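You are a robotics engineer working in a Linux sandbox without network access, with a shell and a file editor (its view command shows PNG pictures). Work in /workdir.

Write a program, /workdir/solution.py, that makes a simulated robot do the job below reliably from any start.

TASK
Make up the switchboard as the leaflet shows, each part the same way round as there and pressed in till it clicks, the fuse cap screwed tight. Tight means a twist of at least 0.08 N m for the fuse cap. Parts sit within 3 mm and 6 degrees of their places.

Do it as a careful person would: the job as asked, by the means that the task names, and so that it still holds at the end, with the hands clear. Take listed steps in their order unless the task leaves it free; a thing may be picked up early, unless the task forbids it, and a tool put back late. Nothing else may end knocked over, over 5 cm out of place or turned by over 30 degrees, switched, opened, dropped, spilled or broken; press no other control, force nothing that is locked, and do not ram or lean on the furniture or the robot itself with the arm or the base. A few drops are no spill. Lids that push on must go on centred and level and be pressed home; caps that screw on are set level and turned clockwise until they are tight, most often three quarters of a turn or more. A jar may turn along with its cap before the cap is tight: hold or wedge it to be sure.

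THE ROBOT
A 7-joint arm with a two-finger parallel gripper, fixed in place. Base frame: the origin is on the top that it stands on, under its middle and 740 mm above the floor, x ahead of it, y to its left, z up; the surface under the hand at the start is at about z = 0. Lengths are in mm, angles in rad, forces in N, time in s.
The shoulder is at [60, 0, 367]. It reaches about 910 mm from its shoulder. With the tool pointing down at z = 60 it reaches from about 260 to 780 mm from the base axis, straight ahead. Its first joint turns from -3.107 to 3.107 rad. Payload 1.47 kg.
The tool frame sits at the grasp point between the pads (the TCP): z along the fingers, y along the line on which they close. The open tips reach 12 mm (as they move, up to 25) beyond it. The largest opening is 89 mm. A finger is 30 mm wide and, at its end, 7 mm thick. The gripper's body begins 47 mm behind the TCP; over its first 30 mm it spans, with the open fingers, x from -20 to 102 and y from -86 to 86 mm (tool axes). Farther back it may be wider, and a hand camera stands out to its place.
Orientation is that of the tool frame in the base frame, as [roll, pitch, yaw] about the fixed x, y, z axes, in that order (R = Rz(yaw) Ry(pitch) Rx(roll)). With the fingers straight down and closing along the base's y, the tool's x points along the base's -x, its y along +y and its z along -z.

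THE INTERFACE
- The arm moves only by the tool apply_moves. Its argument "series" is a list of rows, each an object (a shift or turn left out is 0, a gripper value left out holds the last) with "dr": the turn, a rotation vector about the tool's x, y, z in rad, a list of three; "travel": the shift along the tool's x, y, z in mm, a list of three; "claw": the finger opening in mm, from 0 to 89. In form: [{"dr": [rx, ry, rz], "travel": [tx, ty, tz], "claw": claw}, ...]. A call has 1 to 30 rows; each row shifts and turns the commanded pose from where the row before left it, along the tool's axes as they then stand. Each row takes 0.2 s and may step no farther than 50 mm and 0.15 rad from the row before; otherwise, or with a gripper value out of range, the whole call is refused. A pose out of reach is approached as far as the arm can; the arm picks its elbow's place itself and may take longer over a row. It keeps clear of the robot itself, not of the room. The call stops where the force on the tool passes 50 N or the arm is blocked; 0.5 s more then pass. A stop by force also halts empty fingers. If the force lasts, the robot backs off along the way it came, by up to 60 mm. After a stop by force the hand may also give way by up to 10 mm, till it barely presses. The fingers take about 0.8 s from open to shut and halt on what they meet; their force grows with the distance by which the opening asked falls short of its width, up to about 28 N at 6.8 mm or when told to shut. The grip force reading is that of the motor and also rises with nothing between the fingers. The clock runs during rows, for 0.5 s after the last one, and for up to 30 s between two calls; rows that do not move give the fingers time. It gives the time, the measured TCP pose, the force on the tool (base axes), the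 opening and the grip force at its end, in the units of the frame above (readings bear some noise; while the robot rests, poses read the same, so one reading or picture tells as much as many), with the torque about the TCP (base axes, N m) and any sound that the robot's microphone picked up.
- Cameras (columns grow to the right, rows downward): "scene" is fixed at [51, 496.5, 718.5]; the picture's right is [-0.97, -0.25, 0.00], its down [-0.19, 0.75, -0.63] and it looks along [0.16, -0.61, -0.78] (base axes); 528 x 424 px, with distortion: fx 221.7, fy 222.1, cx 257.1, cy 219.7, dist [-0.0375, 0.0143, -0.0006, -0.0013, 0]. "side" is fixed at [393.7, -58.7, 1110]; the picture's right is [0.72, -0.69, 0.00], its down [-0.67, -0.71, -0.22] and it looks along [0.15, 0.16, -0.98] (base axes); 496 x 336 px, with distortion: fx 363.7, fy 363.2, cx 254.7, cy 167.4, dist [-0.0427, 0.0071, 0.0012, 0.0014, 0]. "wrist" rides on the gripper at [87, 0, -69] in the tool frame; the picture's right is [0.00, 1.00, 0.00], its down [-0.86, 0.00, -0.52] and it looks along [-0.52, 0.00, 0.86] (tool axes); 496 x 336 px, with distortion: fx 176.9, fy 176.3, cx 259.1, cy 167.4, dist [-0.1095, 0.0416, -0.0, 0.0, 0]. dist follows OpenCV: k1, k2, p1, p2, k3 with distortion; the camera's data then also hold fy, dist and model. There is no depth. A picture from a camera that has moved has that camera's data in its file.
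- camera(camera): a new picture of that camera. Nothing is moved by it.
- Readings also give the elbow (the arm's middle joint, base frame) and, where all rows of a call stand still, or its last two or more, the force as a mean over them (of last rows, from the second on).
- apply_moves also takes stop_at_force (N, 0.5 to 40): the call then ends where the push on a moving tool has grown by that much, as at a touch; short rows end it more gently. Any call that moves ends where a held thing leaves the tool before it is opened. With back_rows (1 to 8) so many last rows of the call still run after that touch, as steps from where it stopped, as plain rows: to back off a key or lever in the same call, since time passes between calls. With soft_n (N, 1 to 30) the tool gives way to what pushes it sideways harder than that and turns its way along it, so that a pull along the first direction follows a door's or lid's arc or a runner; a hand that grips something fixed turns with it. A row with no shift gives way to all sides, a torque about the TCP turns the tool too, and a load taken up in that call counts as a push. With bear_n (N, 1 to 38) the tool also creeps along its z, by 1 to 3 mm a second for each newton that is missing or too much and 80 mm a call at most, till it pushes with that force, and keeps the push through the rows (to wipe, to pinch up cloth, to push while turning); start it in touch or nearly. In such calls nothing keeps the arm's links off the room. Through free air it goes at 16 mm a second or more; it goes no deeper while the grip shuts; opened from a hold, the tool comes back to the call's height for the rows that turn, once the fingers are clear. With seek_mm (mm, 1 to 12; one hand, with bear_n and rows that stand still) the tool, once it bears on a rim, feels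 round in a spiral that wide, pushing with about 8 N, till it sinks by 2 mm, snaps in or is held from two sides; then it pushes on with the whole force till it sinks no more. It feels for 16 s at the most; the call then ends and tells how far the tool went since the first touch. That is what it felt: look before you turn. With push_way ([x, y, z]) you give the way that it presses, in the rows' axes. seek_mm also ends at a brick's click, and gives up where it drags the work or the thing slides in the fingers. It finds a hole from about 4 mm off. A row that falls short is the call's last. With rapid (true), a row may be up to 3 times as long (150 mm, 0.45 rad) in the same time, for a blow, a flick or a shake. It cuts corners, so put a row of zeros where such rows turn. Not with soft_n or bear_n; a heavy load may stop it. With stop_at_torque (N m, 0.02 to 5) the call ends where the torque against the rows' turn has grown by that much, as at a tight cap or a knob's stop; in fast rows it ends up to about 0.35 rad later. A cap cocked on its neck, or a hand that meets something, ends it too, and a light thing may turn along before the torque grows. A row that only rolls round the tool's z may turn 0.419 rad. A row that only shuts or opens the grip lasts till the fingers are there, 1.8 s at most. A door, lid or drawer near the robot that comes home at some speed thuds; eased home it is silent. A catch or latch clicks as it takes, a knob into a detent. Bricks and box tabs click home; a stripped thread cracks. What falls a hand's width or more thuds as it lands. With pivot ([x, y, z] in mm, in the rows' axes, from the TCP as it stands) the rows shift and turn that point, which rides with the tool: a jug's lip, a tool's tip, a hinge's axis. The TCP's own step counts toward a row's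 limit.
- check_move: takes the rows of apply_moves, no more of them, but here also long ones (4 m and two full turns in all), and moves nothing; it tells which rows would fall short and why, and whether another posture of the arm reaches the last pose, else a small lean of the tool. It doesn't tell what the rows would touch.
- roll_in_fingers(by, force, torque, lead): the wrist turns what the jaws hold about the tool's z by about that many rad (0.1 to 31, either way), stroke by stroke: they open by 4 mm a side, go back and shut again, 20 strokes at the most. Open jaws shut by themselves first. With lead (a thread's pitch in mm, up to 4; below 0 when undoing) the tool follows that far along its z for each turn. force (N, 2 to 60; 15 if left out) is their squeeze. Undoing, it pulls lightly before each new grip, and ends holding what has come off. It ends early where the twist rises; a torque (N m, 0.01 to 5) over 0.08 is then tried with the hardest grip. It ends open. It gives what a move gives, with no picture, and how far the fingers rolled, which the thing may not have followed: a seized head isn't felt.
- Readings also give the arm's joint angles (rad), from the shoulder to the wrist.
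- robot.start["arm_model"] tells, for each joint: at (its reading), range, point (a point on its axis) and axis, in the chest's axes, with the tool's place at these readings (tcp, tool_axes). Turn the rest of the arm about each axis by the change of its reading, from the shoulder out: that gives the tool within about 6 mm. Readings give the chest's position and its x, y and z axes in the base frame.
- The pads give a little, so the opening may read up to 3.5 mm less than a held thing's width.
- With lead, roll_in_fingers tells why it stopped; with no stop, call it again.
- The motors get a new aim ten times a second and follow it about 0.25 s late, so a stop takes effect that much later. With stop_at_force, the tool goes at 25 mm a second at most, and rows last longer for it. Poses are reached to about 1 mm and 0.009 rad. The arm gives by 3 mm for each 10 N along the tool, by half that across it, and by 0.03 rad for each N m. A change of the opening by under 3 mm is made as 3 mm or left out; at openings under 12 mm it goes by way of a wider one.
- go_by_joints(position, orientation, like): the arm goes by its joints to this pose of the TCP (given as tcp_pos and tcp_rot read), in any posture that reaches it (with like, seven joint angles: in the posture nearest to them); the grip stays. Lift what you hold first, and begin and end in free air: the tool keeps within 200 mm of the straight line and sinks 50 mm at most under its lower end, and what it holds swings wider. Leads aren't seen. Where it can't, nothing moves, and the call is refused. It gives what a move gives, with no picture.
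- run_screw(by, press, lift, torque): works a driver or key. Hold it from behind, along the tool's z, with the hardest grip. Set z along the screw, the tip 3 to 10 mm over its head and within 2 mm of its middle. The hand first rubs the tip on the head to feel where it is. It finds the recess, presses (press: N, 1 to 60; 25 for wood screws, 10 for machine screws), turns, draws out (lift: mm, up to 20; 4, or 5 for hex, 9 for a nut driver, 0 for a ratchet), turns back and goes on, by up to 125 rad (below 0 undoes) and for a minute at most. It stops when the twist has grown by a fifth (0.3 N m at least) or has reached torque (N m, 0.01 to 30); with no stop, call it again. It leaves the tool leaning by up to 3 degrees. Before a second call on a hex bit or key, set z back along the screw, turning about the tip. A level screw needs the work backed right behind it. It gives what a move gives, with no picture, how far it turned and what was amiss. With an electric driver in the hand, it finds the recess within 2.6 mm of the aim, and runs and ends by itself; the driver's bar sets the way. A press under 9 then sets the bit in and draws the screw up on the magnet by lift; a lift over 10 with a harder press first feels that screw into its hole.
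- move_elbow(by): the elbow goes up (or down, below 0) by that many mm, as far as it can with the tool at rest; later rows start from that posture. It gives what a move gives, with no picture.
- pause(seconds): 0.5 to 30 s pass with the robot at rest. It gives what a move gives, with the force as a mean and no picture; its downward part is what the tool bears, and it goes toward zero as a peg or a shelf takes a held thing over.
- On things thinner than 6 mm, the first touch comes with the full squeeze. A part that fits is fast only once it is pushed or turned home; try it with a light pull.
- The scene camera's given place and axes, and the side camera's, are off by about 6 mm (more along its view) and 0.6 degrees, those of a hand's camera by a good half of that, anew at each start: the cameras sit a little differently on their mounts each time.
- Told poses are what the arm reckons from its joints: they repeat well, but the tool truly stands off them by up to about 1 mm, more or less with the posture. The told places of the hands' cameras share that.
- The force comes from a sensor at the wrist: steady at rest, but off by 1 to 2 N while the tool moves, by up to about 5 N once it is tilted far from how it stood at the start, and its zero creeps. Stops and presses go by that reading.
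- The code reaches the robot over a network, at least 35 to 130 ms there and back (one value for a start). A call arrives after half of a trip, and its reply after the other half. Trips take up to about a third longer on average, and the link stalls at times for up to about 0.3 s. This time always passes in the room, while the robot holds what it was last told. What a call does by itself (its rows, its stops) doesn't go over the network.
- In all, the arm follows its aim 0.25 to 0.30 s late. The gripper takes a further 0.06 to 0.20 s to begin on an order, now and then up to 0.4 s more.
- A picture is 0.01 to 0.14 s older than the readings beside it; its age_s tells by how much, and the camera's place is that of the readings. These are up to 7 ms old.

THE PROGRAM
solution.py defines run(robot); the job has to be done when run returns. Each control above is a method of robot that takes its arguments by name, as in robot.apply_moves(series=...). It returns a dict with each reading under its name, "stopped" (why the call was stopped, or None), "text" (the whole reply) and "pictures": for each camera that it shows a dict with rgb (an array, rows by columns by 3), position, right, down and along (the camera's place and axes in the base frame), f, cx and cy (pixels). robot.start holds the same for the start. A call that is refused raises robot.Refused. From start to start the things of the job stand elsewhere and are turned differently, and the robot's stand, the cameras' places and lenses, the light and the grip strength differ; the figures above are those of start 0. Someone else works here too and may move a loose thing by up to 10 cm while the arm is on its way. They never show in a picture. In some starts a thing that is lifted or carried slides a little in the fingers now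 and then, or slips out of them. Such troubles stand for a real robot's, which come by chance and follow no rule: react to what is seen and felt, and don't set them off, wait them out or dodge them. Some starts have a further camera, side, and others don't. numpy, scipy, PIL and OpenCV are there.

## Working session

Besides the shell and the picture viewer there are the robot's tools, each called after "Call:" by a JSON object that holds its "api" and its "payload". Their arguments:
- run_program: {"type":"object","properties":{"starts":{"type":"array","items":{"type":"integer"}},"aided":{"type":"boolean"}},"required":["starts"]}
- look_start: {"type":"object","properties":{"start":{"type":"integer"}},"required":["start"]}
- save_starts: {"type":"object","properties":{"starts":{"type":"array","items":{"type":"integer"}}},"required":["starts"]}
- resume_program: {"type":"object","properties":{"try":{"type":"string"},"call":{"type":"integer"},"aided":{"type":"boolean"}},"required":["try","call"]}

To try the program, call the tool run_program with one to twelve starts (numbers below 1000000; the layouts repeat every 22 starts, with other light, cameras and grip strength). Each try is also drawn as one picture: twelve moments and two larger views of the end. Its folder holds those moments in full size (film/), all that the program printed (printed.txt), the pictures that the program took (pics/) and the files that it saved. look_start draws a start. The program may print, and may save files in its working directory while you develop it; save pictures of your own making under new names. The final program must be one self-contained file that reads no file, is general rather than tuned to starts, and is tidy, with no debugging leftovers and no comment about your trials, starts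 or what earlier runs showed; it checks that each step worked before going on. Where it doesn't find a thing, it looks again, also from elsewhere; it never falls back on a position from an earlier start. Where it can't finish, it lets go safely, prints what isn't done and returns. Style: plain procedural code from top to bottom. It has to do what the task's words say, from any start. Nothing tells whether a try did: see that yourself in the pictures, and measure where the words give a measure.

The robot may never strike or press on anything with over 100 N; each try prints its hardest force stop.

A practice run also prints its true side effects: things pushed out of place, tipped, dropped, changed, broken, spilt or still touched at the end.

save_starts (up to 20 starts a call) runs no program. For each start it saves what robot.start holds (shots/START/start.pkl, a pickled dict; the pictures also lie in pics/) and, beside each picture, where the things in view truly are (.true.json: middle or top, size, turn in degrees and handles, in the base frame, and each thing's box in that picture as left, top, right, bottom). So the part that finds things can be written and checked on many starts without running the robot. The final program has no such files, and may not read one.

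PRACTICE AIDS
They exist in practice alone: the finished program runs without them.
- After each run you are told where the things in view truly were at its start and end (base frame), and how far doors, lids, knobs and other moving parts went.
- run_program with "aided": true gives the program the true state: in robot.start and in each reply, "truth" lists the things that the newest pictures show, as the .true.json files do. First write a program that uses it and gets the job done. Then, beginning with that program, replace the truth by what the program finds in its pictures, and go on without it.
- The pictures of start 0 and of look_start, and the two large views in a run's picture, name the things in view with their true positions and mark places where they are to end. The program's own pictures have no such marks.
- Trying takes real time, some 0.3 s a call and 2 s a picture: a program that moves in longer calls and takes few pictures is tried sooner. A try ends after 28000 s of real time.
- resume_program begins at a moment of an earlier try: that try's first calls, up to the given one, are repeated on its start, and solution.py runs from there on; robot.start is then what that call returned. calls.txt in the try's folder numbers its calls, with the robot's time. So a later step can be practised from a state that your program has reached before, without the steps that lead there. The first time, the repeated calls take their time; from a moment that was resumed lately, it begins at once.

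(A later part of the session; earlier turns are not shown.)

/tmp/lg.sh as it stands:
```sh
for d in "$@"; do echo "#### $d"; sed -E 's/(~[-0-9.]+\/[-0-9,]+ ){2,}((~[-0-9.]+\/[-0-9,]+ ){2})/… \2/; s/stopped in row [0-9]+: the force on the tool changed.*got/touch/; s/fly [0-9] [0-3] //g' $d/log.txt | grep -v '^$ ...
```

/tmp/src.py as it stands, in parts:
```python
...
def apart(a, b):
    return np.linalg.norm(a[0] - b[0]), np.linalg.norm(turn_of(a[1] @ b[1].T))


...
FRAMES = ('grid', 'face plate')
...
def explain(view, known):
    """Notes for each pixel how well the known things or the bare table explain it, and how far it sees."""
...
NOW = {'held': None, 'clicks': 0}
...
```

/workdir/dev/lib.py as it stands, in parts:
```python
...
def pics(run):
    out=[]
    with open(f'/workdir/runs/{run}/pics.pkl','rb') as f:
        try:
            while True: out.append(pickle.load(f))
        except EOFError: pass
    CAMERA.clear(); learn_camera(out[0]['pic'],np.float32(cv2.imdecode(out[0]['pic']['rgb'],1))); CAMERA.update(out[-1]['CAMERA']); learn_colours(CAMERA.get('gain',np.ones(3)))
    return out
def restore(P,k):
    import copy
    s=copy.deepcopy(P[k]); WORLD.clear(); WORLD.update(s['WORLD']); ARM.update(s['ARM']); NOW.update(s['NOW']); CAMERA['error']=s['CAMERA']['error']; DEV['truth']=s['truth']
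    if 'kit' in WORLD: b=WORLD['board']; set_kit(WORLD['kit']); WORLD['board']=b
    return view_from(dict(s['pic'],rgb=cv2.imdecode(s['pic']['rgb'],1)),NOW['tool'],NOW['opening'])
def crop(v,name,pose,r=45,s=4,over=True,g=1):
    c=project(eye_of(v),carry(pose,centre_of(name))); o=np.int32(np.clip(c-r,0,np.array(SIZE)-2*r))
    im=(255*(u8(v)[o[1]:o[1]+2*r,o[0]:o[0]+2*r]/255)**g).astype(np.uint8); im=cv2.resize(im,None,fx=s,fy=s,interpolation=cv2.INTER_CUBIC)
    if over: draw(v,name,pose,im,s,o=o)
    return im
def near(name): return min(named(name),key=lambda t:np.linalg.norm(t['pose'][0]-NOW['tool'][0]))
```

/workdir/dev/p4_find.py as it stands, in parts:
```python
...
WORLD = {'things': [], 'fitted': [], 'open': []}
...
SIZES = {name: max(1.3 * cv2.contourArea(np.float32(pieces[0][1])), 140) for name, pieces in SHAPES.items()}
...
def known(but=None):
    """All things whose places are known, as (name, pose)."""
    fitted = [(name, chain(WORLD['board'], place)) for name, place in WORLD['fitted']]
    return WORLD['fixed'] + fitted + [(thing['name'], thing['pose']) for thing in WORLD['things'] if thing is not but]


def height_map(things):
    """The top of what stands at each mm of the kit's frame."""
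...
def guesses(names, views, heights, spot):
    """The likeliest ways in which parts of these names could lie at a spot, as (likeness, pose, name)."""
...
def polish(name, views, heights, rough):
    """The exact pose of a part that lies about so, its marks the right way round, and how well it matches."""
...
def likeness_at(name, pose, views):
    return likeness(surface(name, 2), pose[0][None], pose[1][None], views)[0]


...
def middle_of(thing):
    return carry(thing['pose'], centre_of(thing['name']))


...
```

```bash
cd /workdir; for s in 66 67 69 70 71 72 73 74; do sed -n '/== 0/,/== 2/p' runs/030_start$s/log.txt | grep "inspect\|floor\|^take" | sed 's/.*inspect//; s/.*floor/floor/; s/take.*open/open/' | tr '\n' ' ' | cut -c1-620; echo; done; cat > dev/c6.py <<'E'
from lib import *
from PIL import Image
ims=[]
for run,k,name in (('033_start77',12,'neutral bar'),('033_start83',12,'neutral bar'),('033_start83',77,'earth bar'),('033_start75',63,'earth bar'),('033_start84',20,'neutral bar'),('033_start80',27,'earth bar'),('033_start86',93,'charger'),('033_start82',169,'power switch')):
    P=pics(run); v=restore(P,k); th=near(name); explain(v,known(th)); H=height_map(known(th))
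    p,s=polish(name,[v],H,th['pose'])
    print(run,'share %.2f'%s,'like %.2f'%(likeness_at(name,p,[v])/SIZES[name]),'like0 %.2f'%(likeness_at(name,th['pose'],[v])/SIZES[name]),apart(p,th['pose']),[(n,round(m)) for m,_,n in guesses(sorted(set(WORLD['open'])-{*FRAMES,'fuse'}),[v],H,middle_of(th))[:3]],SIZES[name],NOW['opening'])
    ims.append(crop(v,name,th['pose'],50,4,over=False)); ims.append(crop(v,name,p,50,4))
Image.fromarray(np.vstack([np.hstack(ims[k:k+4]) for k in (0,4,8,12)])).save('/tmp/a.png')
E
cd dev; python3 c6.py
```

```text
open 22  neutral bar {'neutral bar': 1.27, 'earth bar': 1.27} floor -1.5 probe 2.1 True ~3.3/-2,-1,6 ~3.2/-3,-1,10 ~3.1/-5,-2,15 ~2.7/-4,-2,17 ~1.9/-6,-3,21 click open 40  earth bar {'earth bar': 1.42} floor -1.5 probe 1.3 True ~2.7/-3,-1,6 ~2.6/-3,-2,9 ~2.6/-4,-2,12 ~2.5/-5,-1,15 ~2.5/-7,-2,19 ~1.3/-7,-3,21 click 

open 29  neutral bar {}  neutral bar {'neutral bar': 1.16} floor -1.5 probe 1.5 True ~2.8/-2,1,7 ~2.7/-5,1,13 ~2.7/-5,1,17 ~2.6/-6,2,19 ~1.6/-6,2,22 click open 40  earth bar {'earth bar': 1.3} floor -1.5 probe 1.6 True ~3.0/-2,1,6 ~2.9/-4,2,10 ~2.9/-5,2,14 ~2.8/-6,2,17 ~2.7/-6,3,19 ~1.5/-8,3,23 click 

open 29  neutral bar {'neutral bar': 1.46, 'earth bar': 1.35} floor -1.5 probe 1.2 True ~2.5/-1,2,8 ~2.4/-2,4,14 ~2.4/-2,3,15 ~1.5/-3,5,19 click open 40  earth bar {'earth bar': 1.51} floor -1.5 probe 1.4 True ~2.7/-1,2,6 ~2.6/-2,4,12 ~2.6/-1,4,13 ~2.4/-3,5,18 ~1.6/-2,6,22 click 

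open 40  neutral bar {'neutral bar': 1.48, 'earth bar': 1.43} floor -1.5 probe 3.3 True ~2.7/0,1,4 ~2.6/-2,1,10 ~2.5/-4,2,15 ~2.4/-5,4,20 ~1.3/-6,3,22 click open 29  earth bar {'earth bar': 1.53} floor -1.5 probe 3.4 True ~2.6/2,2,2 ~2.5/-1,2,8 ~2.5/-3,3,12 ~2.5/-2,4,14 ~2.4/-4,3,18 ~1.6/-5,3,21 click 

open 40  neutral bar {'neutral bar': 1.23} floor -1.5 probe 1.3 True ~2.7/-1,1,6 ~2.7/-2,1,11 ~2.7/-3,1,14 ~2.6/-4,2,18 ~1.6/-6,2,21 click open 40  earth bar {'earth bar': 1.6} floor -1.5 probe 1.3 True ~2.6/-2,1,6 ~2.5/-3,2,10 ~2.4/-3,1,12 ~2.3/-6,2,16 ~1.6/-6,2,19 click 

open 18  neutral bar {'neutral bar': 1.46, 'earth bar': 1.48} open 18  neutral bar {}  neutral bar {'neutral bar': 1.39, 'earth bar': 1.17} floor -1.5 probe 1.5 True ~2.9/-2,1,7 ~2.8/-3,0,12 ~2.8/-4,1,14 ~2.7/-4,1,18 ~1.7/-6,2,22 click open 29  earth bar {'earth bar': 1.54} floor -1.5 probe 1.7 True ~3.0/-3,1,7 ~3.0/-4,1,10 ~2.9/-6,2,15 ~2.8/-6,2,18 ~2.8/-6,1,20 ~1.7/-7,3,23 click 

open 22  neutral bar {'neutral bar': 1.42, 'earth bar': 1.43} floor -1.5 probe 1.6 True ~2.8/-2,1,8 ~2.7/-3,1,12 ~2.6/-5,1,17 ~2.5/-5,1,19 ~1.7/-6,1,22 click open 40  earth bar {'earth bar': 1.57} floor -1.5 probe 1.3 True ~2.6/-1,0,6 ~2.6/-3,1,10 ~2.5/-5,2,13 ~2.4/-5,2,16 ~1.6/-5,1,18 click 

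 neutral bar {'neutral bar': 1.45} open 40  neutral bar {'neutral bar': 1.36}  neutral bar {}  neutral bar {'neutral bar': 1.27, 'earth bar': 1.44} open 40  neutral bar {}  neutral bar {'neutral bar': 1.18, 'earth bar': 1.39} floor -1.5 probe 1.4 True ~2.8/-4,-1,7 ~2.7/-4,-2,12 ~2.7/-5,-2,14 ~2.6/-5,-2,18 ~1.5/-7,-3,21 click  earth bar {'earth bar': 1.4} open 77  earth bar {'earth bar': 1.18}  earth bar {'earth bar': 1.32} open 29  earth bar {'earth bar': 1.5} floor -1.5 probe 1.3 True ~2.6/-3,-1,6 ~2.6/-3,-1,9 ~2.6/-4,-1,12 ~2.5/-6,-2,16 ~2.4/-6,-3,19 ~1.2/-7,-3,22 click 

033_start77 share 0.46 like 0.06 like0 0.02 (np.float64(1.0705680438533576), np.float64(0.006441682950792263)) [('fuse cap', 180), ('neutral bar', 85), ('earth bar', -94)] 936.0 39.6
033_start83 share 0.48 like 0.31 like0 0.20 (np.float64(1.6688126813289843), np.float64(0.0029925448323119114)) [('neutral bar', 277), ('earth bar', 95), ('earth bar', -107)] 936.0 39.9
033_start83 share 0.45 like 0.32 like0 0.33 (np.float64(1.0470055101585258), np.float64(0.0001147517734037019)) [('earth bar', 346), ('earth bar', -69), ('earth bar', -111)] 936.0 39.9
033_start75 share 0.54 like 0.26 like0 0.26 (np.float64(0.3104984738735826), np.float64(0.0056725737168842605)) [('earth bar', 342), ('fuse cap', 80), ('earth bar', 75)] 936.0 39.9
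033_start84 share 0.69 like -0.30 like0 -0.25 (np.float64(0.5608344839197311), np.float64(0.005899428933411754)) [('earth bar', -134), ('earth bar', -235), ('knob', -239)] 936.0 26.0
033_start80 share -0.45 like -1.74 like0 -1.77 (np.float64(10.656987166133746), np.float64(0.07393940089958063)) [('earth bar', -27), ('earth bar', -65), ('earth bar', -65)] 936.0 18.0
033_start86 share 0.79 like -0.39 like0 -0.44 (np.float64(1.0234117961997453), np.float64(0.004765163784105372)) [('charger', 4212), ('charger', 3462), ('charger', 3427)] 2720.25 61.4
033_start82 share -0.70 like -2.61 like0 -2.62 (np.float64(0.6286624825761351), np.float64(3.0469467310067446)) [('fuse cap', -670), ('knob', -718), ('fuse cap', -804)] 1345.5 61.6
```

View /tmp/a.png

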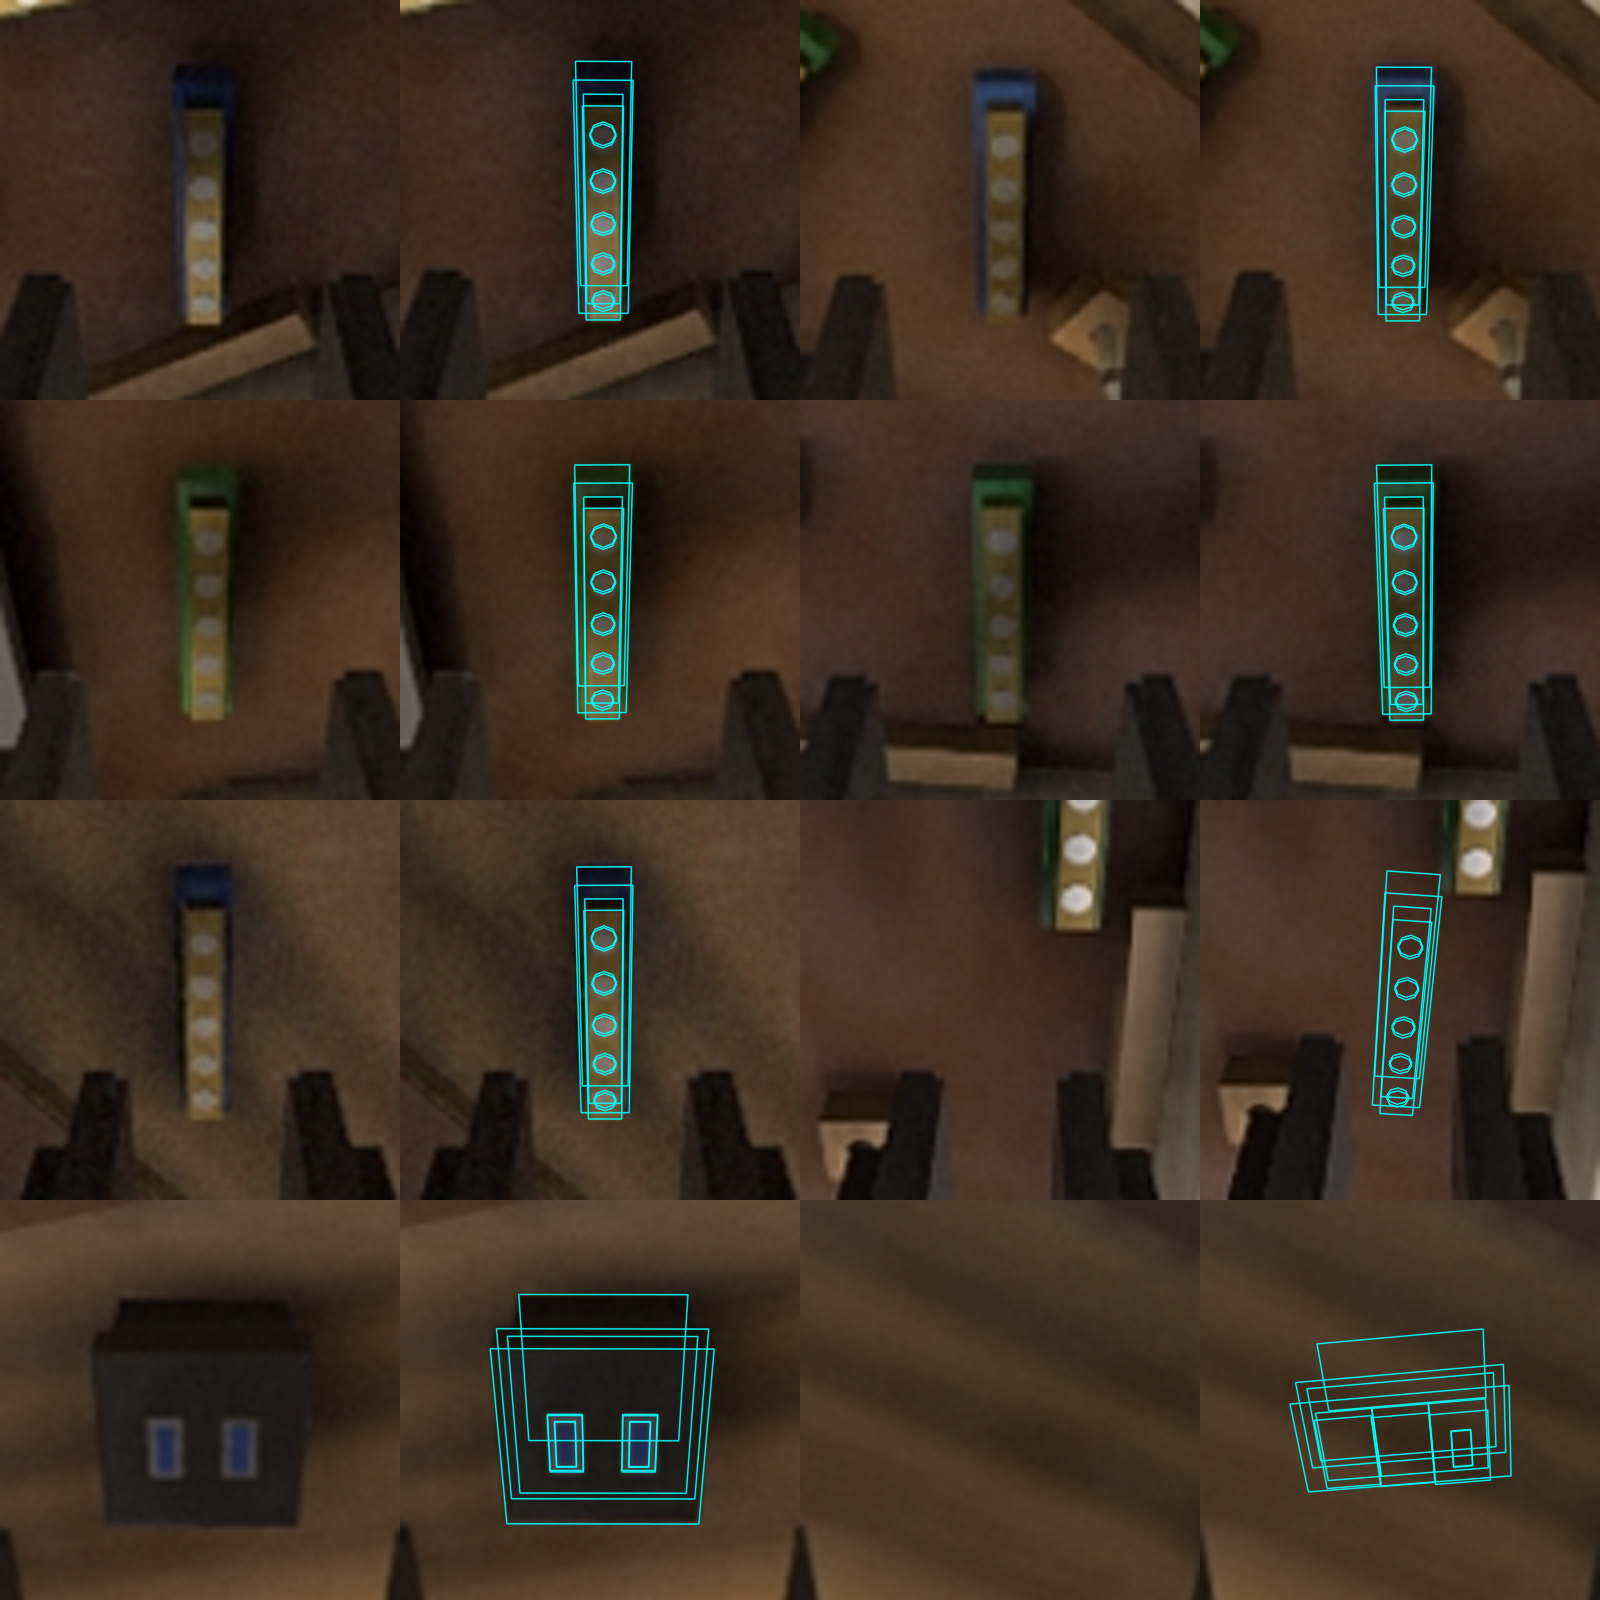

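```bash
cd /workdir; grep -c "heard: pop" runs/0[23]*/log.txt | grep -v ":0" | tr '\n' ' '; echo; grep -oh "\[heard:[^]]*\]" runs/0[23]*/log.txt | sort | uniq -c; for d in runs/02[2-9]_* runs/030_*; do sed -n '/== 0/,/== 2/p' $d/log.txt 2>/dev/null | grep -c "no click"; done | sort | uniq -c; W=260 bash /tmp/lg.sh runs/033_start80 | sed -n '/== 1/,$p' | head -32;  W=200 bash /tmp/lg.sh runs/033_start82 | sed -n '/== 0/,/== 2/p' | grep -v "^floor\|moved\|grasp True" | cut -c1-200 | head -50
```

```text
runs/033_start78/log.txt:1 runs/033_start80/log.txt:1 runs/033_start81/log.txt:1 runs/033_start86/log.txt:2 runs/033_start87/log.txt:1 
      6 [heard: pop]
      1 [heard: thud, thud]
     14 [heard: thud]
     47 0
      3 1
      1 15
      1 5
== 1 earth bar t=355.2 real 685
take earth bar fit cost 0.3 lean 0 open 18
#27 inspect earth bar {}
missed earth bar
#28 #29 #30 #31 #32 inspect earth bar {'earth bar': 1.52}
    moved 0.4 0.1° t0 true earth bar e[0.7 0.3] yaw -180 tilt 0 foot 12
take earth bar stage 0 cost 0.6 lean 0 open 70
#33 inspect earth bar {'earth bar': 1.43}
    moved 0.5 0.0° t0 true earth bar e[0.7 0.4] yaw -180 tilt 0 foot 12
grasp False [ 1.1 -1.3  6.9] 69.5 of 60.0
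#34 #35 inspect earth bar {'earth bar': 1.52}
    moved 0.5 0.1° t0 true earth bar e[0.5 0.3] yaw -180 tilt 0 foot 12
take earth bar stage 0 cost 0.6 lean 0 open 70
#36 inspect earth bar {'earth bar': 1.5}
    moved 0.6 0.2° t0 true earth bar e[0.5 0.2] yaw -180 tilt 0 foot 12
grasp False [ 1.4 -0.1  6.4] 69.8 of 60.0
#37 #38 inspect earth bar {'earth bar': 1.57}
    moved 0.7 0.1° t0 true earth bar e[0.6 0.2] yaw -180 tilt 0 foot 12
take earth bar stage 0 cost 2.3 lean 9 open 70
#39 inspect earth bar {'earth bar': 1.56}
    moved 0.6 0.1° t0 true earth bar e[0.6 0.4] yaw -180 tilt 0 foot 12
grasp True [ 0.4 -0.2  1.2] 0.0 of 60.0
#40 #41 inspect earth bar {}
missed earth bar
#42 #43 #44 closer [99. 87. 19.]
#45 #46 closer [140.  30.  19.]
#47 #48 closer [127. -13.  24.]
#49 #50 #51 #52 #53 closer [98. 86. 20.]
#54 #55 closer [126. -14.  26.]
#56 #57 closer [136.  35.  20.]
#58 #59 hunt earth bar
#60 #61 #62 #63 #64 #65 #66 #67 #68 closer [127.  72.  20.]
== 0 neutral bar t=38.7 real 185
#12 #13 inspect neutral bar {'neutral bar': 1.43}
take neutral bar stage 0 cost 0.8 lean 9 open 22
#14 inspect neutral bar {'neutral bar': 1.44, 'earth bar': 1.22}
#15 grip 0.69 0.70  [-0.9  0.5  0.1] [ 0. -0.  0.] set down [ 0.  -0.3  0.8] touch
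#16 inspect neutral bar {'neutral bar': 1.3}
take neutral bar fit cost 0.0 lean 0 open 40
#17 inspect neutral bar {'neutral bar': 1.34}
#18 grip 0.69 0.70  [-0.2  0.3 -1.2] [ 0. -0.  0.] board 1.00 [-0.5 -0.6] -0.04 floor -1.5 probe 1.7 True … ~2.9/-6,2,22 ~2.9/-7,2,24 no click
#19 grip 0.62 0.62  [ 0.1  0.2 -1. ] [ 0. -1. -0.] set down [-0.2  0.   0.3] touch
#20 inspect neutral bar {'neutral bar': 1.27, 'earth bar': 1.25}
take neutral bar fit cost 0.0 lean 0 open 40
#21 inspect neutral bar {'neutral bar': 1.38, 'earth bar': 1.33}
#22 grip 0.69 0.72  [-0.3  0.3 -0.7] [ 0. -0. -0.] board 1.00 [-0.5 -0.9] -0.06 floor -1.5 probe 1.8 True … ~3.1/-6,2,19 ~3.0/-8,2,24 no click
#23 grip 0.64 0.64  [-0.   0.1 -1.1] [ 0. -1. -0.] set down [ 1.1 -0.7 -0.1] touch
#24 inspect neutral bar {'neutral bar': 1.36, 'earth bar': 1.27}
take neutral bar fit cost 0.0 lean 0 open 40
#25 inspect neutral bar {'neutral bar': 1.37, 'earth bar': 1.32}
#26 grip 0.73 0.73  [-0.5  0.5 -0.2] [0. 0. 0.] board 1.00 [-0.8 -0.6] 0.02 floor -1.5 probe 1.5 True … ~2.7/-5,1,23 ~2.6/-6,0,27 no click
#27 grip 0.63 0.62  [-0.2  0.2 -1.2] [ 0. -0.  0.] set down [-0.7 -0.  -0. ] touch
#28 inspect neutral bar {'neutral bar': 1.31}
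take neutral bar fit cost 0.0 lean 0 open 40
#29 inspect neutral bar {'neutral bar': 1.19, 'earth bar': 1.2}
#30 grip 0.71 0.72  [-0.3 -0.2 -0.9] [ 0. -0.  0.] board 1.00 [-0.9 -0.5] -0.07 floor -1.5 probe 1.4 True … ~2.6/-6,1,23 ~2.5/-7,2,28 no click
#31 grip 0.63 0.64  [-0.  -0.  -1.6] [ 0. -1.  0.] set down [0.  0.5 0.1] touch
#32 inspect neutral bar {'neutral bar': 1.15}
take neutral bar fit cost 0.0 lean 0 open 40
#33 inspect neutral bar {'neutral bar': 1.36}
#34 grip 0.70 0.70  [-0.5  0.2 -0.8] [ 0. -0.  0.] board 1.00 [-0.9 -0.6] -0.04 floor -1.5 probe 2.1 True … ~3.0/-6,0,23 ~3.0/-7,2,28 no click
#35 grip 0.65 0.65  [ 0.2 -0.1 -1.3] [-0.  0.  0.] set down [1.  0.1 0.1] touch
#36 inspect neutral bar {'neutral bar': 1.36}
take neutral bar fit cost 0.0 lean 0 open 40
#37 inspect neutral bar {'neutral bar': 1.33, 'earth bar': 1.3}
#38 grip 0.71 0.72  [-0.5  0.3 -0.7] [ 0. -0.  0.] board 1.00 [-0.9 -0.7] -0.07 floor -1.5 probe 2.2 True … ~3.4/-5,2,23 ~3.4/-7,2,28 no click
#39 grip 0.62 0.62  [ 0.   0.6 -1.3] [ 0. -1.  0.] set down [-0.3 -0.5  0.1] touch
#40 inspect neutral bar {'neutral bar': 1.15}
take neutral bar fit cost 0.0 lean 0 open 40
#41 inspect neutral bar {'neutral bar': 1.27, 'earth bar': 1.15}
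#42 grip 0.67 0.72  [-0.8  0.2 -1.4] [ 0. -0.  0.] board 1.00 [-0.5 -0.6] -0.02 floor -1.5 probe 1.4 True … ~2.6/-5,2,23 ~2.6/-7,2,28 no click
#43 grip 0.62 0.62  [ 0.2  0.4 -1.4] [ 0. -0.  0.] set down [-0.7 -0.1  0.1] touch
#44 inspect neutral bar {'neutral bar': 1.18, 'earth bar': 1.31}
take neutral bar fit cost 0.0 lean 0 open 40
#45 inspect neutral bar {'neutral bar': 1.34, 'earth bar': 1.37}
#46 grip 0.68 0.71  [-0.4 -0.1 -1.4] [ 0. -1.  0.] board 1.00 [-0.5 -0.4] -0.08 floor -1.5 probe 1.1 True … ~2.2/-6,3,24 ~2.2/-6,2,26 no click
#47 grip 0.64 0.64  [ 0.2 -0.2 -1.5] [-0. -1.  0.] set down [-0.   0.4 -0.3] touch
#48 inspect neutral bar {'neutral bar': 1.27, 'earth bar': 1.28}
take neutral bar fit cost 0.0 lean 0 open 40
#49 inspect neutral bar {'neutral bar': 1.34, 'earth bar': 1.18}
#50 grip 0.70 0.71  [-0.4  0.2 -0.7] [0. 0. 0.] board 1.00 [-0.1 -0.6] -0.04 floor -1.5 probe 1.5 True … ~2.6/-6,1,23 ~2.6/-8,2,28 no click
#51 grip 0.64 0.63  [ 0.2  0.1 -1.7] [ 0. -0.  0.] set down [-0.1  0.1 -0.1] touch
```

```bash
cd /workdir; wc -l dev/p*.py; cat /tmp/sub.py; cat dev/p0_head.py dev/p6_grips.py
```

```text
   63 dev/p0_head.py
  210 dev/p1_models.py
  144 dev/p2_camera.py
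  141 dev/p3_colour.py
  359 dev/p4_find.py
  119 dev/p5_room.py
  178 dev/p6_grips.py
  128 dev/p7_move.py
  202 dev/p8_look.py
  306 dev/p9_job.py
 1850 total
def sub(f,a,b,n=1):
    p=f'/workdir/dev/{f}.py'; s=open(p).read(); assert s.count(a)>=1,(f,a); open(p,'w').write(s.replace(a,b) if n==0 else s.replace(a,b,n))
def between(f,a,b,new):
    p=f'/workdir/dev/{f}.py'; s=open(p).read(); i=s.index(a); j=s.index(b,i+1) if b else len(s); open(p,'w').write(s[:i]+new+s[j:])
"""Makes up the switchboard with the wrist camera, the force sensor and the microphone.

The parts are found by fitting solid models to the pictures, gripped where the hand has room,
stood upright where need be, and pressed into their places in the leaflet's order.
Lengths are in mm, angles in rad and forces in N. A pose is a pair (position, rotation matrix).
"""
import itertools

import cv2
import numpy as np
from scipy import ndimage, optimize
from scipy.spatial.transform import Rotation

UP = np.array([0., 0., 1.])
RANDOM = np.random.default_rng(1)


# ---------------------------------------------------------------- poses

def turn(vector):
    return cv2.Rodrigues(np.asarray(vector, float))[0]


def turn_of(matrix):
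    return Rotation.from_matrix(matrix).as_rotvec()


def placed(x=0., y=0., z=0., yaw=0.):
    return np.array([x, y, z], float), turn(UP * yaw)


def down(yaw):
    """The tool pointing down, its camera on the side of the given direction."""
    return turn(UP * yaw) @ np.diag([1., -1., -1.])


def chain(outer, inner):
    return outer[0] + outer[1] @ inner[0], outer[1] @ inner[1]


def inverse(pose):
    return -pose[1].T @ pose[0], pose[1].T


def carry(pose, points):
    return np.asarray(points, float) @ pose[1].T + pose[0]


def shifted(pose, shift):
    return pose[0] + shift, pose[1]


def yaw_of(pose):
    return np.arctan2(pose[1][1, 0], pose[1][0, 0])


def tilt_of(pose):
    return np.arccos(np.clip(pose[1][2, 2], -1, 1))


def apart(a, b):
    return np.linalg.norm(a[0] - b[0]), np.linalg.norm(turn_of(a[1] @ b[1].T))


# ---------------------------------------------------------------- choosing grips

STANDOFF = 50
SLIDES = np.array([(side, 0, depth) for side in range(-14, 15, 2) for depth in np.arange(-7, 13, 1.25)])


def size_of(name):
    """The size of the piece by which a part is gripped."""
    return np.ptp(corners_of(SHAPES[name][0]), axis=0)


def grip_at(width, yaw, x, y, tips, lean=0.):
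    """A grip from above, the fingertips at that height: the tool's pose on the part, and the width."""
    axes = turn((0, lean, 0)) @ down(yaw)
    return (np.array([x, y, tips]) - axes[:, 2] * fingertip(width), axes), width


def fitting_grips(name):
    """The grips in which a part can be fitted, each after its cost."""
    width, ends = size_of(name)[1], (0, np.pi)
    if name == 'grid':
        return [*[(1 + row / 34 + tips / 5, *grip_at(50, yaw + np.pi / 2, 0, row, tips)) for yaw in ends for row in (-34, 34) for tips in (-2, 3)],
                *[(3, *grip_at(width, yaw, 70, 0, 3)) for yaw in ends]]
    if name == 'face plate':
        return [(abs(x) / 150 + 5 * abs(lean), *grip_at(width, yaw, x, 0, 2 + 15 * abs(lean), lean))
                for yaw in ends for x in (-67, 0, 67) for lean in (0, -.12, .12, -.24, .24)]
    if name.endswith('bar'):
        return [(abs(x) / 10, *grip_at(width, yaw, x, 0, 2.5)) for yaw in ends for x in (0, -8, 8)]
    if name in ROUND:
        slanted = [(1, *grip_at(width, yaw, 15 * np.cos(lean) - 1.2, 0, 31 - 2 / np.tan(lean) - 15 * np.sin(lean), lean))
                   for yaw in ends for lean in (.65, .8, .95, 1.1) if name == 'fuse']
        return [(0, *grip_at(width, yaw, 0, 0, 25 if name == 'fuse' else 4)) for yaw in np.arange(12) * np.pi / 6] + slanted
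    return [(abs(x) / 20 + (tips - 22) / 3, *grip_at(width, yaw, x, 0, tips)) for yaw in ends for x in (0, 5, -5) for tips in (17, 24.5)]


def lowest_lift(place, grip, width, others):
    """How far above its place a held part must stay, for the hand to clear what is there."""
    lifts = np.arange(-1.5, 20, .5)
    room = np.minimum(*[gaps(hand(chain(place, grip), opening), others, np.outer(lifts, UP)) for opening in (width - 1.5, width + 7)])
    return lifts[room > .4].min(initial=99)


def room_for(thing, tool, width, others, shifts):
    """For each shift of a grip: how much room the fingers have at their best opening, and that opening."""
    own, openings = solids([(thing['name'], thing['pose'])]), np.minimum(width + np.array([6, 10, 17, 28]), min(3 * width + 6, 88))
    rooms = np.array([np.minimum(gaps(hand(tool, opening), others, shifts), gaps(hand(tool, opening), own, shifts) - 1)
                      for opening in openings]).round(1)
    return np.minimum(rooms.max(0), gaps(hand(tool, width), others, shifts) + .5), openings[rooms.clip(None, 6).argmax(0)]


def way_in(thing, tool, width, part, others, least=1.3):
    """How the hand gets to a grip and away with the part: a plan with its cost, or None."""
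    (room,), (opening,) = room_for(thing, tool, width, others, np.zeros((1, 3)))
    joints = joints_for(tool) if room > least else None
    for way in (UP - tool[1][:, 2], -tool[1][:, 2]) if joints is not None else ():
        way = way / np.linalg.norm(way)
        hover = joints_for(shifted(tool, way * STANDOFF), joints)
        path = np.outer((0, 10, 20, 35, STANDOFF), way)
        hand_gaps, part_gaps = (gaps(ours, others, path) for ours in (hand(tool, opening), solids([(thing['name'], part)])))
        if hover is None or abs(hover - joints).max() > .6 or gap(np.vstack([forearm(joints), forearm(hover)]), others) < 8:
            continue
        if hand_gaps.min() > least - .5 and part_gaps.min() > min(part_gaps[0], 0) - .5:
            tried = sum(distance < 10 and angle < .7 for distance, angle in (apart(tool, old) for old in thing.get('tried', [])))
            cost = .3 * max(4 - room, 0) + 2 * tried + 3 * max(.8 - joints[3], joints[3] - 2.95, 0)
            return {'cost': cost, 'tool': tool, 'width': width, 'opening': opening, 'way': way, 'hover': hover}
    return None


def fitting_plan(thing, place):
    """The best way to pick a part up so that it can be fitted at once, or None."""
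    name, others, plans = thing['name'], obstacles(thing), []
    poses = [thing['pose']] if name in FRAMES or tilt_of(thing['pose']) < .06 else []
    if name == 'fuse':
        ends = [chain(thing['pose'], end) for end in look_alikes(name)]
        poses = [chain(pose, placed(yaw=np.arctan2(pose[1][2, 1], pose[1][2, 0]))) for pose in ends]
    for pose, (cost, grip, width) in itertools.product(poses, fitting_grips(name)):
        plan = way_in(thing, chain(pose, grip), width, pose, others, .3 if name == 'fuse' else 1.3)
        for spin in same_turns(name)[::2 if name in ROUND else 1] if plan else ():
            goal = chain(WORLD['board'], chain(place, placed(yaw=spin)))
            if name in ROUND and not cost and abs(chain(goal, grip)[1][:, 0] @ WORLD['board'][1][:, 0]) < .95:
                continue
            joints = joints_for(chain(shifted(goal, UP * 20), grip))
            if joints is not None and gap(forearm(joints), others, 25) > 20:
                extra = .25 * lowest_lift(goal, grip, width, others) + .1 * abs(joints[6]) + .1 * abs(plan['hover'][6])
                plans.append({**plan, 'cost': plan['cost'] + cost + extra, 'grip': grip, 'spin': spin})
    return min((plan for plan in plans if plan['cost'] < 12), key=lambda plan: plan['cost'], default=None)


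def approaches(thing):
    """The ways to come at a part: cost, the tool's axes on the part, width, and the turn that closing gives the part."""
    name, upward, ways = thing['name'], thing['pose'][1][2], []
    size = size_of(name)
    closings, skews = list(zip(np.eye(3)[:2], size)), (0, -.2, .2, -.4, .4)
    if name in ROUND and abs(upward[2]) > .8:
        closings, skews = [(axes[0], size[0]) for axes in spins(np.arange(12) * np.pi / 12)], (0,)
    elif name in ROUND:
        closings = [(np.cross(upward, UP) / np.hypot(*upward[:2]), size[0]), (UP, size[2])][:1 if name == 'fuse' else 2]
    for (closing, width), sign, lean, skew in itertools.product(closings, (1, -1), np.arange(-7, 8) * .16, skews):
        if abs(closing @ upward) < .87 and width < 65:
            along = (closing @ upward) * closing - upward
            along = turn(closing * lean) @ along / np.linalg.norm(along)
            ways.append((along @ upward + 1 + 2.5 * abs(skew), np.c_[np.cross(sign * closing, along), sign * closing, along], width, skew))
    return sorted(ways, key=lambda way: way[0])


def hold_costs(name, axes):
    """For each slide of the fingertips from the middle of a part: a cost that grows as the pads cover less of it."""
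    size = size_of(name) * np.where(abs(axes[:, 1]) > .9, 0, 1)
    if name in ROUND and not axes[2, 1]:
        size = size * UP
    patch = (np.array(list(itertools.product(*[spread(length, 1) for length in size]))) - .5) * size @ axes
    inside = np.minimum(15 - abs(patch[:, 0] - SLIDES[:, :1]), SLIDES[:, 2:] - patch[:, 2])
    covered = ((inside + .5) / 6.5).clip(0, 1).sum(1)
    return 4 / np.sqrt(covered + 1e-3) + .01 * np.hypot(SLIDES[:, 0], SLIDES[:, 2] - 9)


def rests_for(name, axes):
    """The ways in which a part may be let go over flat ground, as (cost, pose over the origin)."""
    rests, closing = [], axes[:, 1]
    lies = RESTS[:5] if name not in ROUND or closing[2] else [RESTS[0], turn(closing * np.pi / 2), turn(-closing * np.pi / 2)]
    for k, lie in enumerate(lies):
        tool = lie @ axes
        for tip in (0, .1, .2, .35, .5)[:1 if k else 0 if name == 'fuse' else 5 if name in ROUND else 3] if abs(tool[2, 1]) < .1 and tool[2, 2] < .2 else ():
            rotation = turn(-tool[:, 1] * tip * np.sign(tool[2, 0])) @ lie
            position = -rotation @ centre_of(name) * (1, 1, 0) - UP * (corners_in(name) @ rotation[2]).min()
            rests.append((4 * (k > 0) + 2 * tip + (1 + rotation[2] @ axes[:, 2]) / 2, (position, rotation)))
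    return rests


def free_spots(thing):
    """Flat, clear places at an easy reach, the handiest first."""
    heights, spots = height_map(known(thing)), []
    patch = np.c_[np.mgrid[-44:45:4, -44:45:4].reshape(2, -1).T, np.zeros(23 * 23)]
    patch = patch[np.linalg.norm(patch, axis=1) < 45]
    for x, y in itertools.product(range(-380, 381, 20), (-230, -200, -165, -68, -30, 10, 130)):
        spot = carry(WORLD['kit'], (x, y, 0))
        ground, reach = ground_under(heights, spot + patch), bearing(spot)[1]
        if np.ptp(ground) < .5 and ground[0] < 13 and 330 < reach < 620:
            cost = abs(reach - 460) + .3 * np.linalg.norm(spot - thing['pose'][0]) + .2 * (ground_under(heights, spot + 2 * patch) > 20).sum()
            spots.append((cost, spot + UP * ground[0]))
    return [spot for _, spot in sorted(spots, key=lambda spot: spot[0])]


def set_down_plan(thing, grip, width, rest, spots, others, least=1.3):
    """Where a held part can be set down in this rest, with the hand turned much as it took it: a plan, or None."""
    taken = chain(thing['pose'], grip)
    heading = yaw_of(taken) - bearing(taken[0])[0] - yaw_of(chain(rest, grip))
    for spin, spot in itertools.product((0, .6, -.6, 1.2, -1.2, 1.9, -1.9, 2.6, -2.6), spots[:6]):
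        part = chain(placed(*spot, bearing(spot)[0] + heading + spin), rest)
        plan = way_in({'name': thing['name'], 'pose': part}, chain(part, grip), width, part, others, least)
        if plan and plan['cost'] < 2 / least ** 2 and plan['hover'][5] > -.6:
            return {**plan, 'part': part, 'ground': spot[2]}
    return None


def staging_plan(thing):
    """The best way to pick a part up so that it can be set down handier, upright if that can be, or None."""
    name, others, spots, best = thing['name'], obstacles(thing), free_spots(thing), {'cost': 14}
    middle, table = middle_of(thing), solids([('table', placed())])
    for cost, axes, width, skew in approaches(thing):
        costs = cost + hold_costs(name, axes)
        grip = corners_of(SHAPES[name][0]).mean(0) - axes[:, 2] * fingertip(width), axes
        part = chain((middle, turn(UP * skew)), shifted(thing['pose'], -middle))
        tool, rests = chain(part, grip), rests_for(name, axes)
        if not rests or costs.min() + min(extra for extra, _ in rests) > best['cost'] - .1 or joints_for(tool) is None:
            continue
        room, _ = room_for(thing, tool, width, others, SLIDES @ tool[1].T)
        for extra, rest in rests if room.max() > 1.3 else ():
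            low = chain(rest, grip)
            clear = gaps(hand(low, width), table, SLIDES @ low[1].T) > 2.5
            totals = np.where(clear & (room > 1.3), costs + extra + .3 * (4 - room).clip(0), 99)
            k = totals.argmin()
            slid = shifted(grip, axes @ SLIDES[k])
            plan = way_in(thing, chain(part, slid), width, part, others) if totals[k] < best['cost'] else None
            if plan and plan['cost'] + costs[k] + extra < best['cost'] and set_down_plan(thing, slid, width, rest, spots, others):
                best = {**plan, 'cost': plan['cost'] + costs[k] + extra, 'grip': slid, 'rest': rest}
    return best if 'rest' in best else None
```

```bash
cd /workdir; cat dev/p7_move.py
```

```text
# ---------------------------------------------------------------- moving

NOW = {'held': None, 'clicks': 0}
STIFFNESS = 3.3


def note(reply):
    NOW.update(tool=(np.array(reply['tcp_pos']), Rotation.from_euler('xyz', reply['tcp_rot']).as_matrix()),
               joints=np.array(reply['joint angles']), force=np.array(reply['force']), opening=reply['opening'],
               stopped=reply['stopped'], clicks=NOW['clicks'] + any(sound in reply['text'] for sound in ('snap', 'click')))
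    log_reply(reply)  # dev
    return reply


def act(rows, **options):
    return note(NOW['robot'].apply_moves(series=rows, **options))


def set_opening(opening):
    act([{'claw': float(np.clip(opening, 0, 89))}, {}])


def slide(goal, step=40, **options):
    """Moves the tool straight to a pose. Tells whether it got there unhindered."""
    position, axes = NOW['tool']
    twist, shift = turn_of(axes.T @ goal[1]), goal[0] - position
    count = min(int(max(np.linalg.norm(shift) / step, np.linalg.norm(twist) / .12)) + 1, 29)
    act([{'dr': list(twist / count), 'travel': list(shift / count @ axes @ turn(twist * k / count))} for k in range(count)] + [{}], **options)
    return not NOW['stopped'] and apart(NOW['tool'], goal)[0] < 3


def reach(goal):
    """Moves the tool to a pose and takes out what it misses it by, unless something stops it."""
    for _ in range(3):
        distance, angle = apart(NOW['tool'], goal)
        if (distance > .3 or angle > .004) and not slide(goal) and NOW['stopped']:
            return


def touch_down(depth):
    """Lowers the tool slowly by so much. Tells whether it met something."""
    slide(shifted(NOW['tool'], -UP * depth), 1.2, stop_at_force=3)
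    return bool(NOW['stopped'])


def press(lowest, limit):
    """Pushes down step by step, giving way sideways, till a click, the force limit or the lowest height."""
    zero, clicks, load = NOW['force'], NOW['clicks'], np.zeros(3)
    for _ in range(30):
        left = NOW['tool'][0][2] - lowest
        if NOW['clicks'] > clicks or load[2] > limit or left < .4:
            break
        act([{'travel': list(np.r_[.1 * load[:2], -min(left + .3, 1.8 if load[2] > 4 else 3.5)] @ NOW['tool'][1])}, {}])
        load = NOW['force'] - zero
        log('~%.1f/%.0f,%.0f,%.0f' % (NOW['tool'][0][2] - lowest, *load), end=' ')  # dev
    NOW['depth'] = NOW['tool'][0][2]
    if load[2] > 3:
        act([{'travel': list(UP * load[2] / STIFFNESS @ NOW['tool'][1])}])
    log('click' if NOW['clicks'] > clicks else 'no click')  # dev


def holding():
    return NOW['held'] is not None and abs(NOW['opening'] - NOW['width']) < 3.5


def held_pose(tool=None):
    return chain(tool or NOW['tool'], inverse(NOW['grip']))


def spare_room(route):
    """Whether the hand and its load stay clear of all things along a route of joint angles, and by how much more than need be."""
    path = np.vstack([np.linspace(a, b, 3 + int(abs(b - a).max() * 7)) for a, b in zip(route, route[1:])])
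    tools, others = [forward(joints)[0] for joints in path], obstacles(NOW['held'])
    room = []
    for joints, tool in zip(path, tools):
        load = [solids([(NOW['held']['name'], held_pose(tool))])] if NOW['held'] else []
        room.append(gap(np.vstack([hand(tool, NOW['opening']), forearm(joints), *load]), others, 45))
    need = [room[end] - 2 + .15 * np.linalg.norm([tool[0] - tools[end][0] for tool in tools], axis=1) for end in (0, -1)]
    return min(room) > min(room[0], room[-1], 10) - 3, (room - np.minimum(np.minimum(*need), 42)).min()


def swing(joints, halvings=3):
    """Goes to these joint angles in one joint move; where that is refused, in shorter ones or straight."""
    position, axes = forward(joints)[0]
    try:
        note(NOW['robot'].go_by_joints(position=list(position), orientation=list(Rotation.from_matrix(axes).as_euler('xyz')),
                                       like=list(joints)))
    except NOW['robot'].Refused:
        log('refused', NOW['joints'].round(2), joints.round(2), sys.exc_info()[1])  # dev
        if not halvings:
            slide((position, axes), 20, stop_at_force=10)
        elif swing((NOW['joints'] + joints) / 2, halvings - 1):
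            swing(joints, halvings - 1)
    return not NOW['stopped'] and apart(NOW['tool'], (position, axes))[0] < 10


def fly(goal):
    """Goes to these joint angles, over all that is in the way. Tells whether it got there."""
    start, raised, best = NOW['joints'], -np.eye(7)[1], ((False, -np.inf), None)
    for stops in ([], *[[(start + goal) / 2 + raised * by] for by in (.2, .4)],
                  *[[start + raised * by, goal + raised * by] for by in (.2, .4, .7)]):
        if best[0] < (True, 0):
            best = max(best, (spare_room([start, *stops, goal]), stops), key=lambda option: option[0])
    (clear, _), stops = best
    log('fly %d %.0f%s' % (len(stops), best[0][1], '' if clear else ' UNSAFE'), end=' ')  # dev
    for joints in [*stops, goal]:
        arrived = clear and swing(joints)
        if NOW['stopped'] or NOW['held'] and not holding():
            return False
    return arrived


def snapshot():
    act([{}])
    picture = NOW['robot'].camera(camera='wrist')['pictures']['wrist']  # final
    reply = NOW['robot'].camera(camera='wrist'); picture = reply['pictures']['wrist']; log_picture(picture, reply)  # dev
    return view_from(picture, NOW['tool'], NOW['opening'])


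def tour(targets):
    """Views of (point, distance, spin) targets, as far as they can be had."""
    views = []
    for target, distance, spin in targets:
        joints = view_pose(np.array(target, float), distance, spin)
        if joints is not None and (fly if 'kit' in WORLD else swing)(joints):
            views.append(snapshot())
    return views
```

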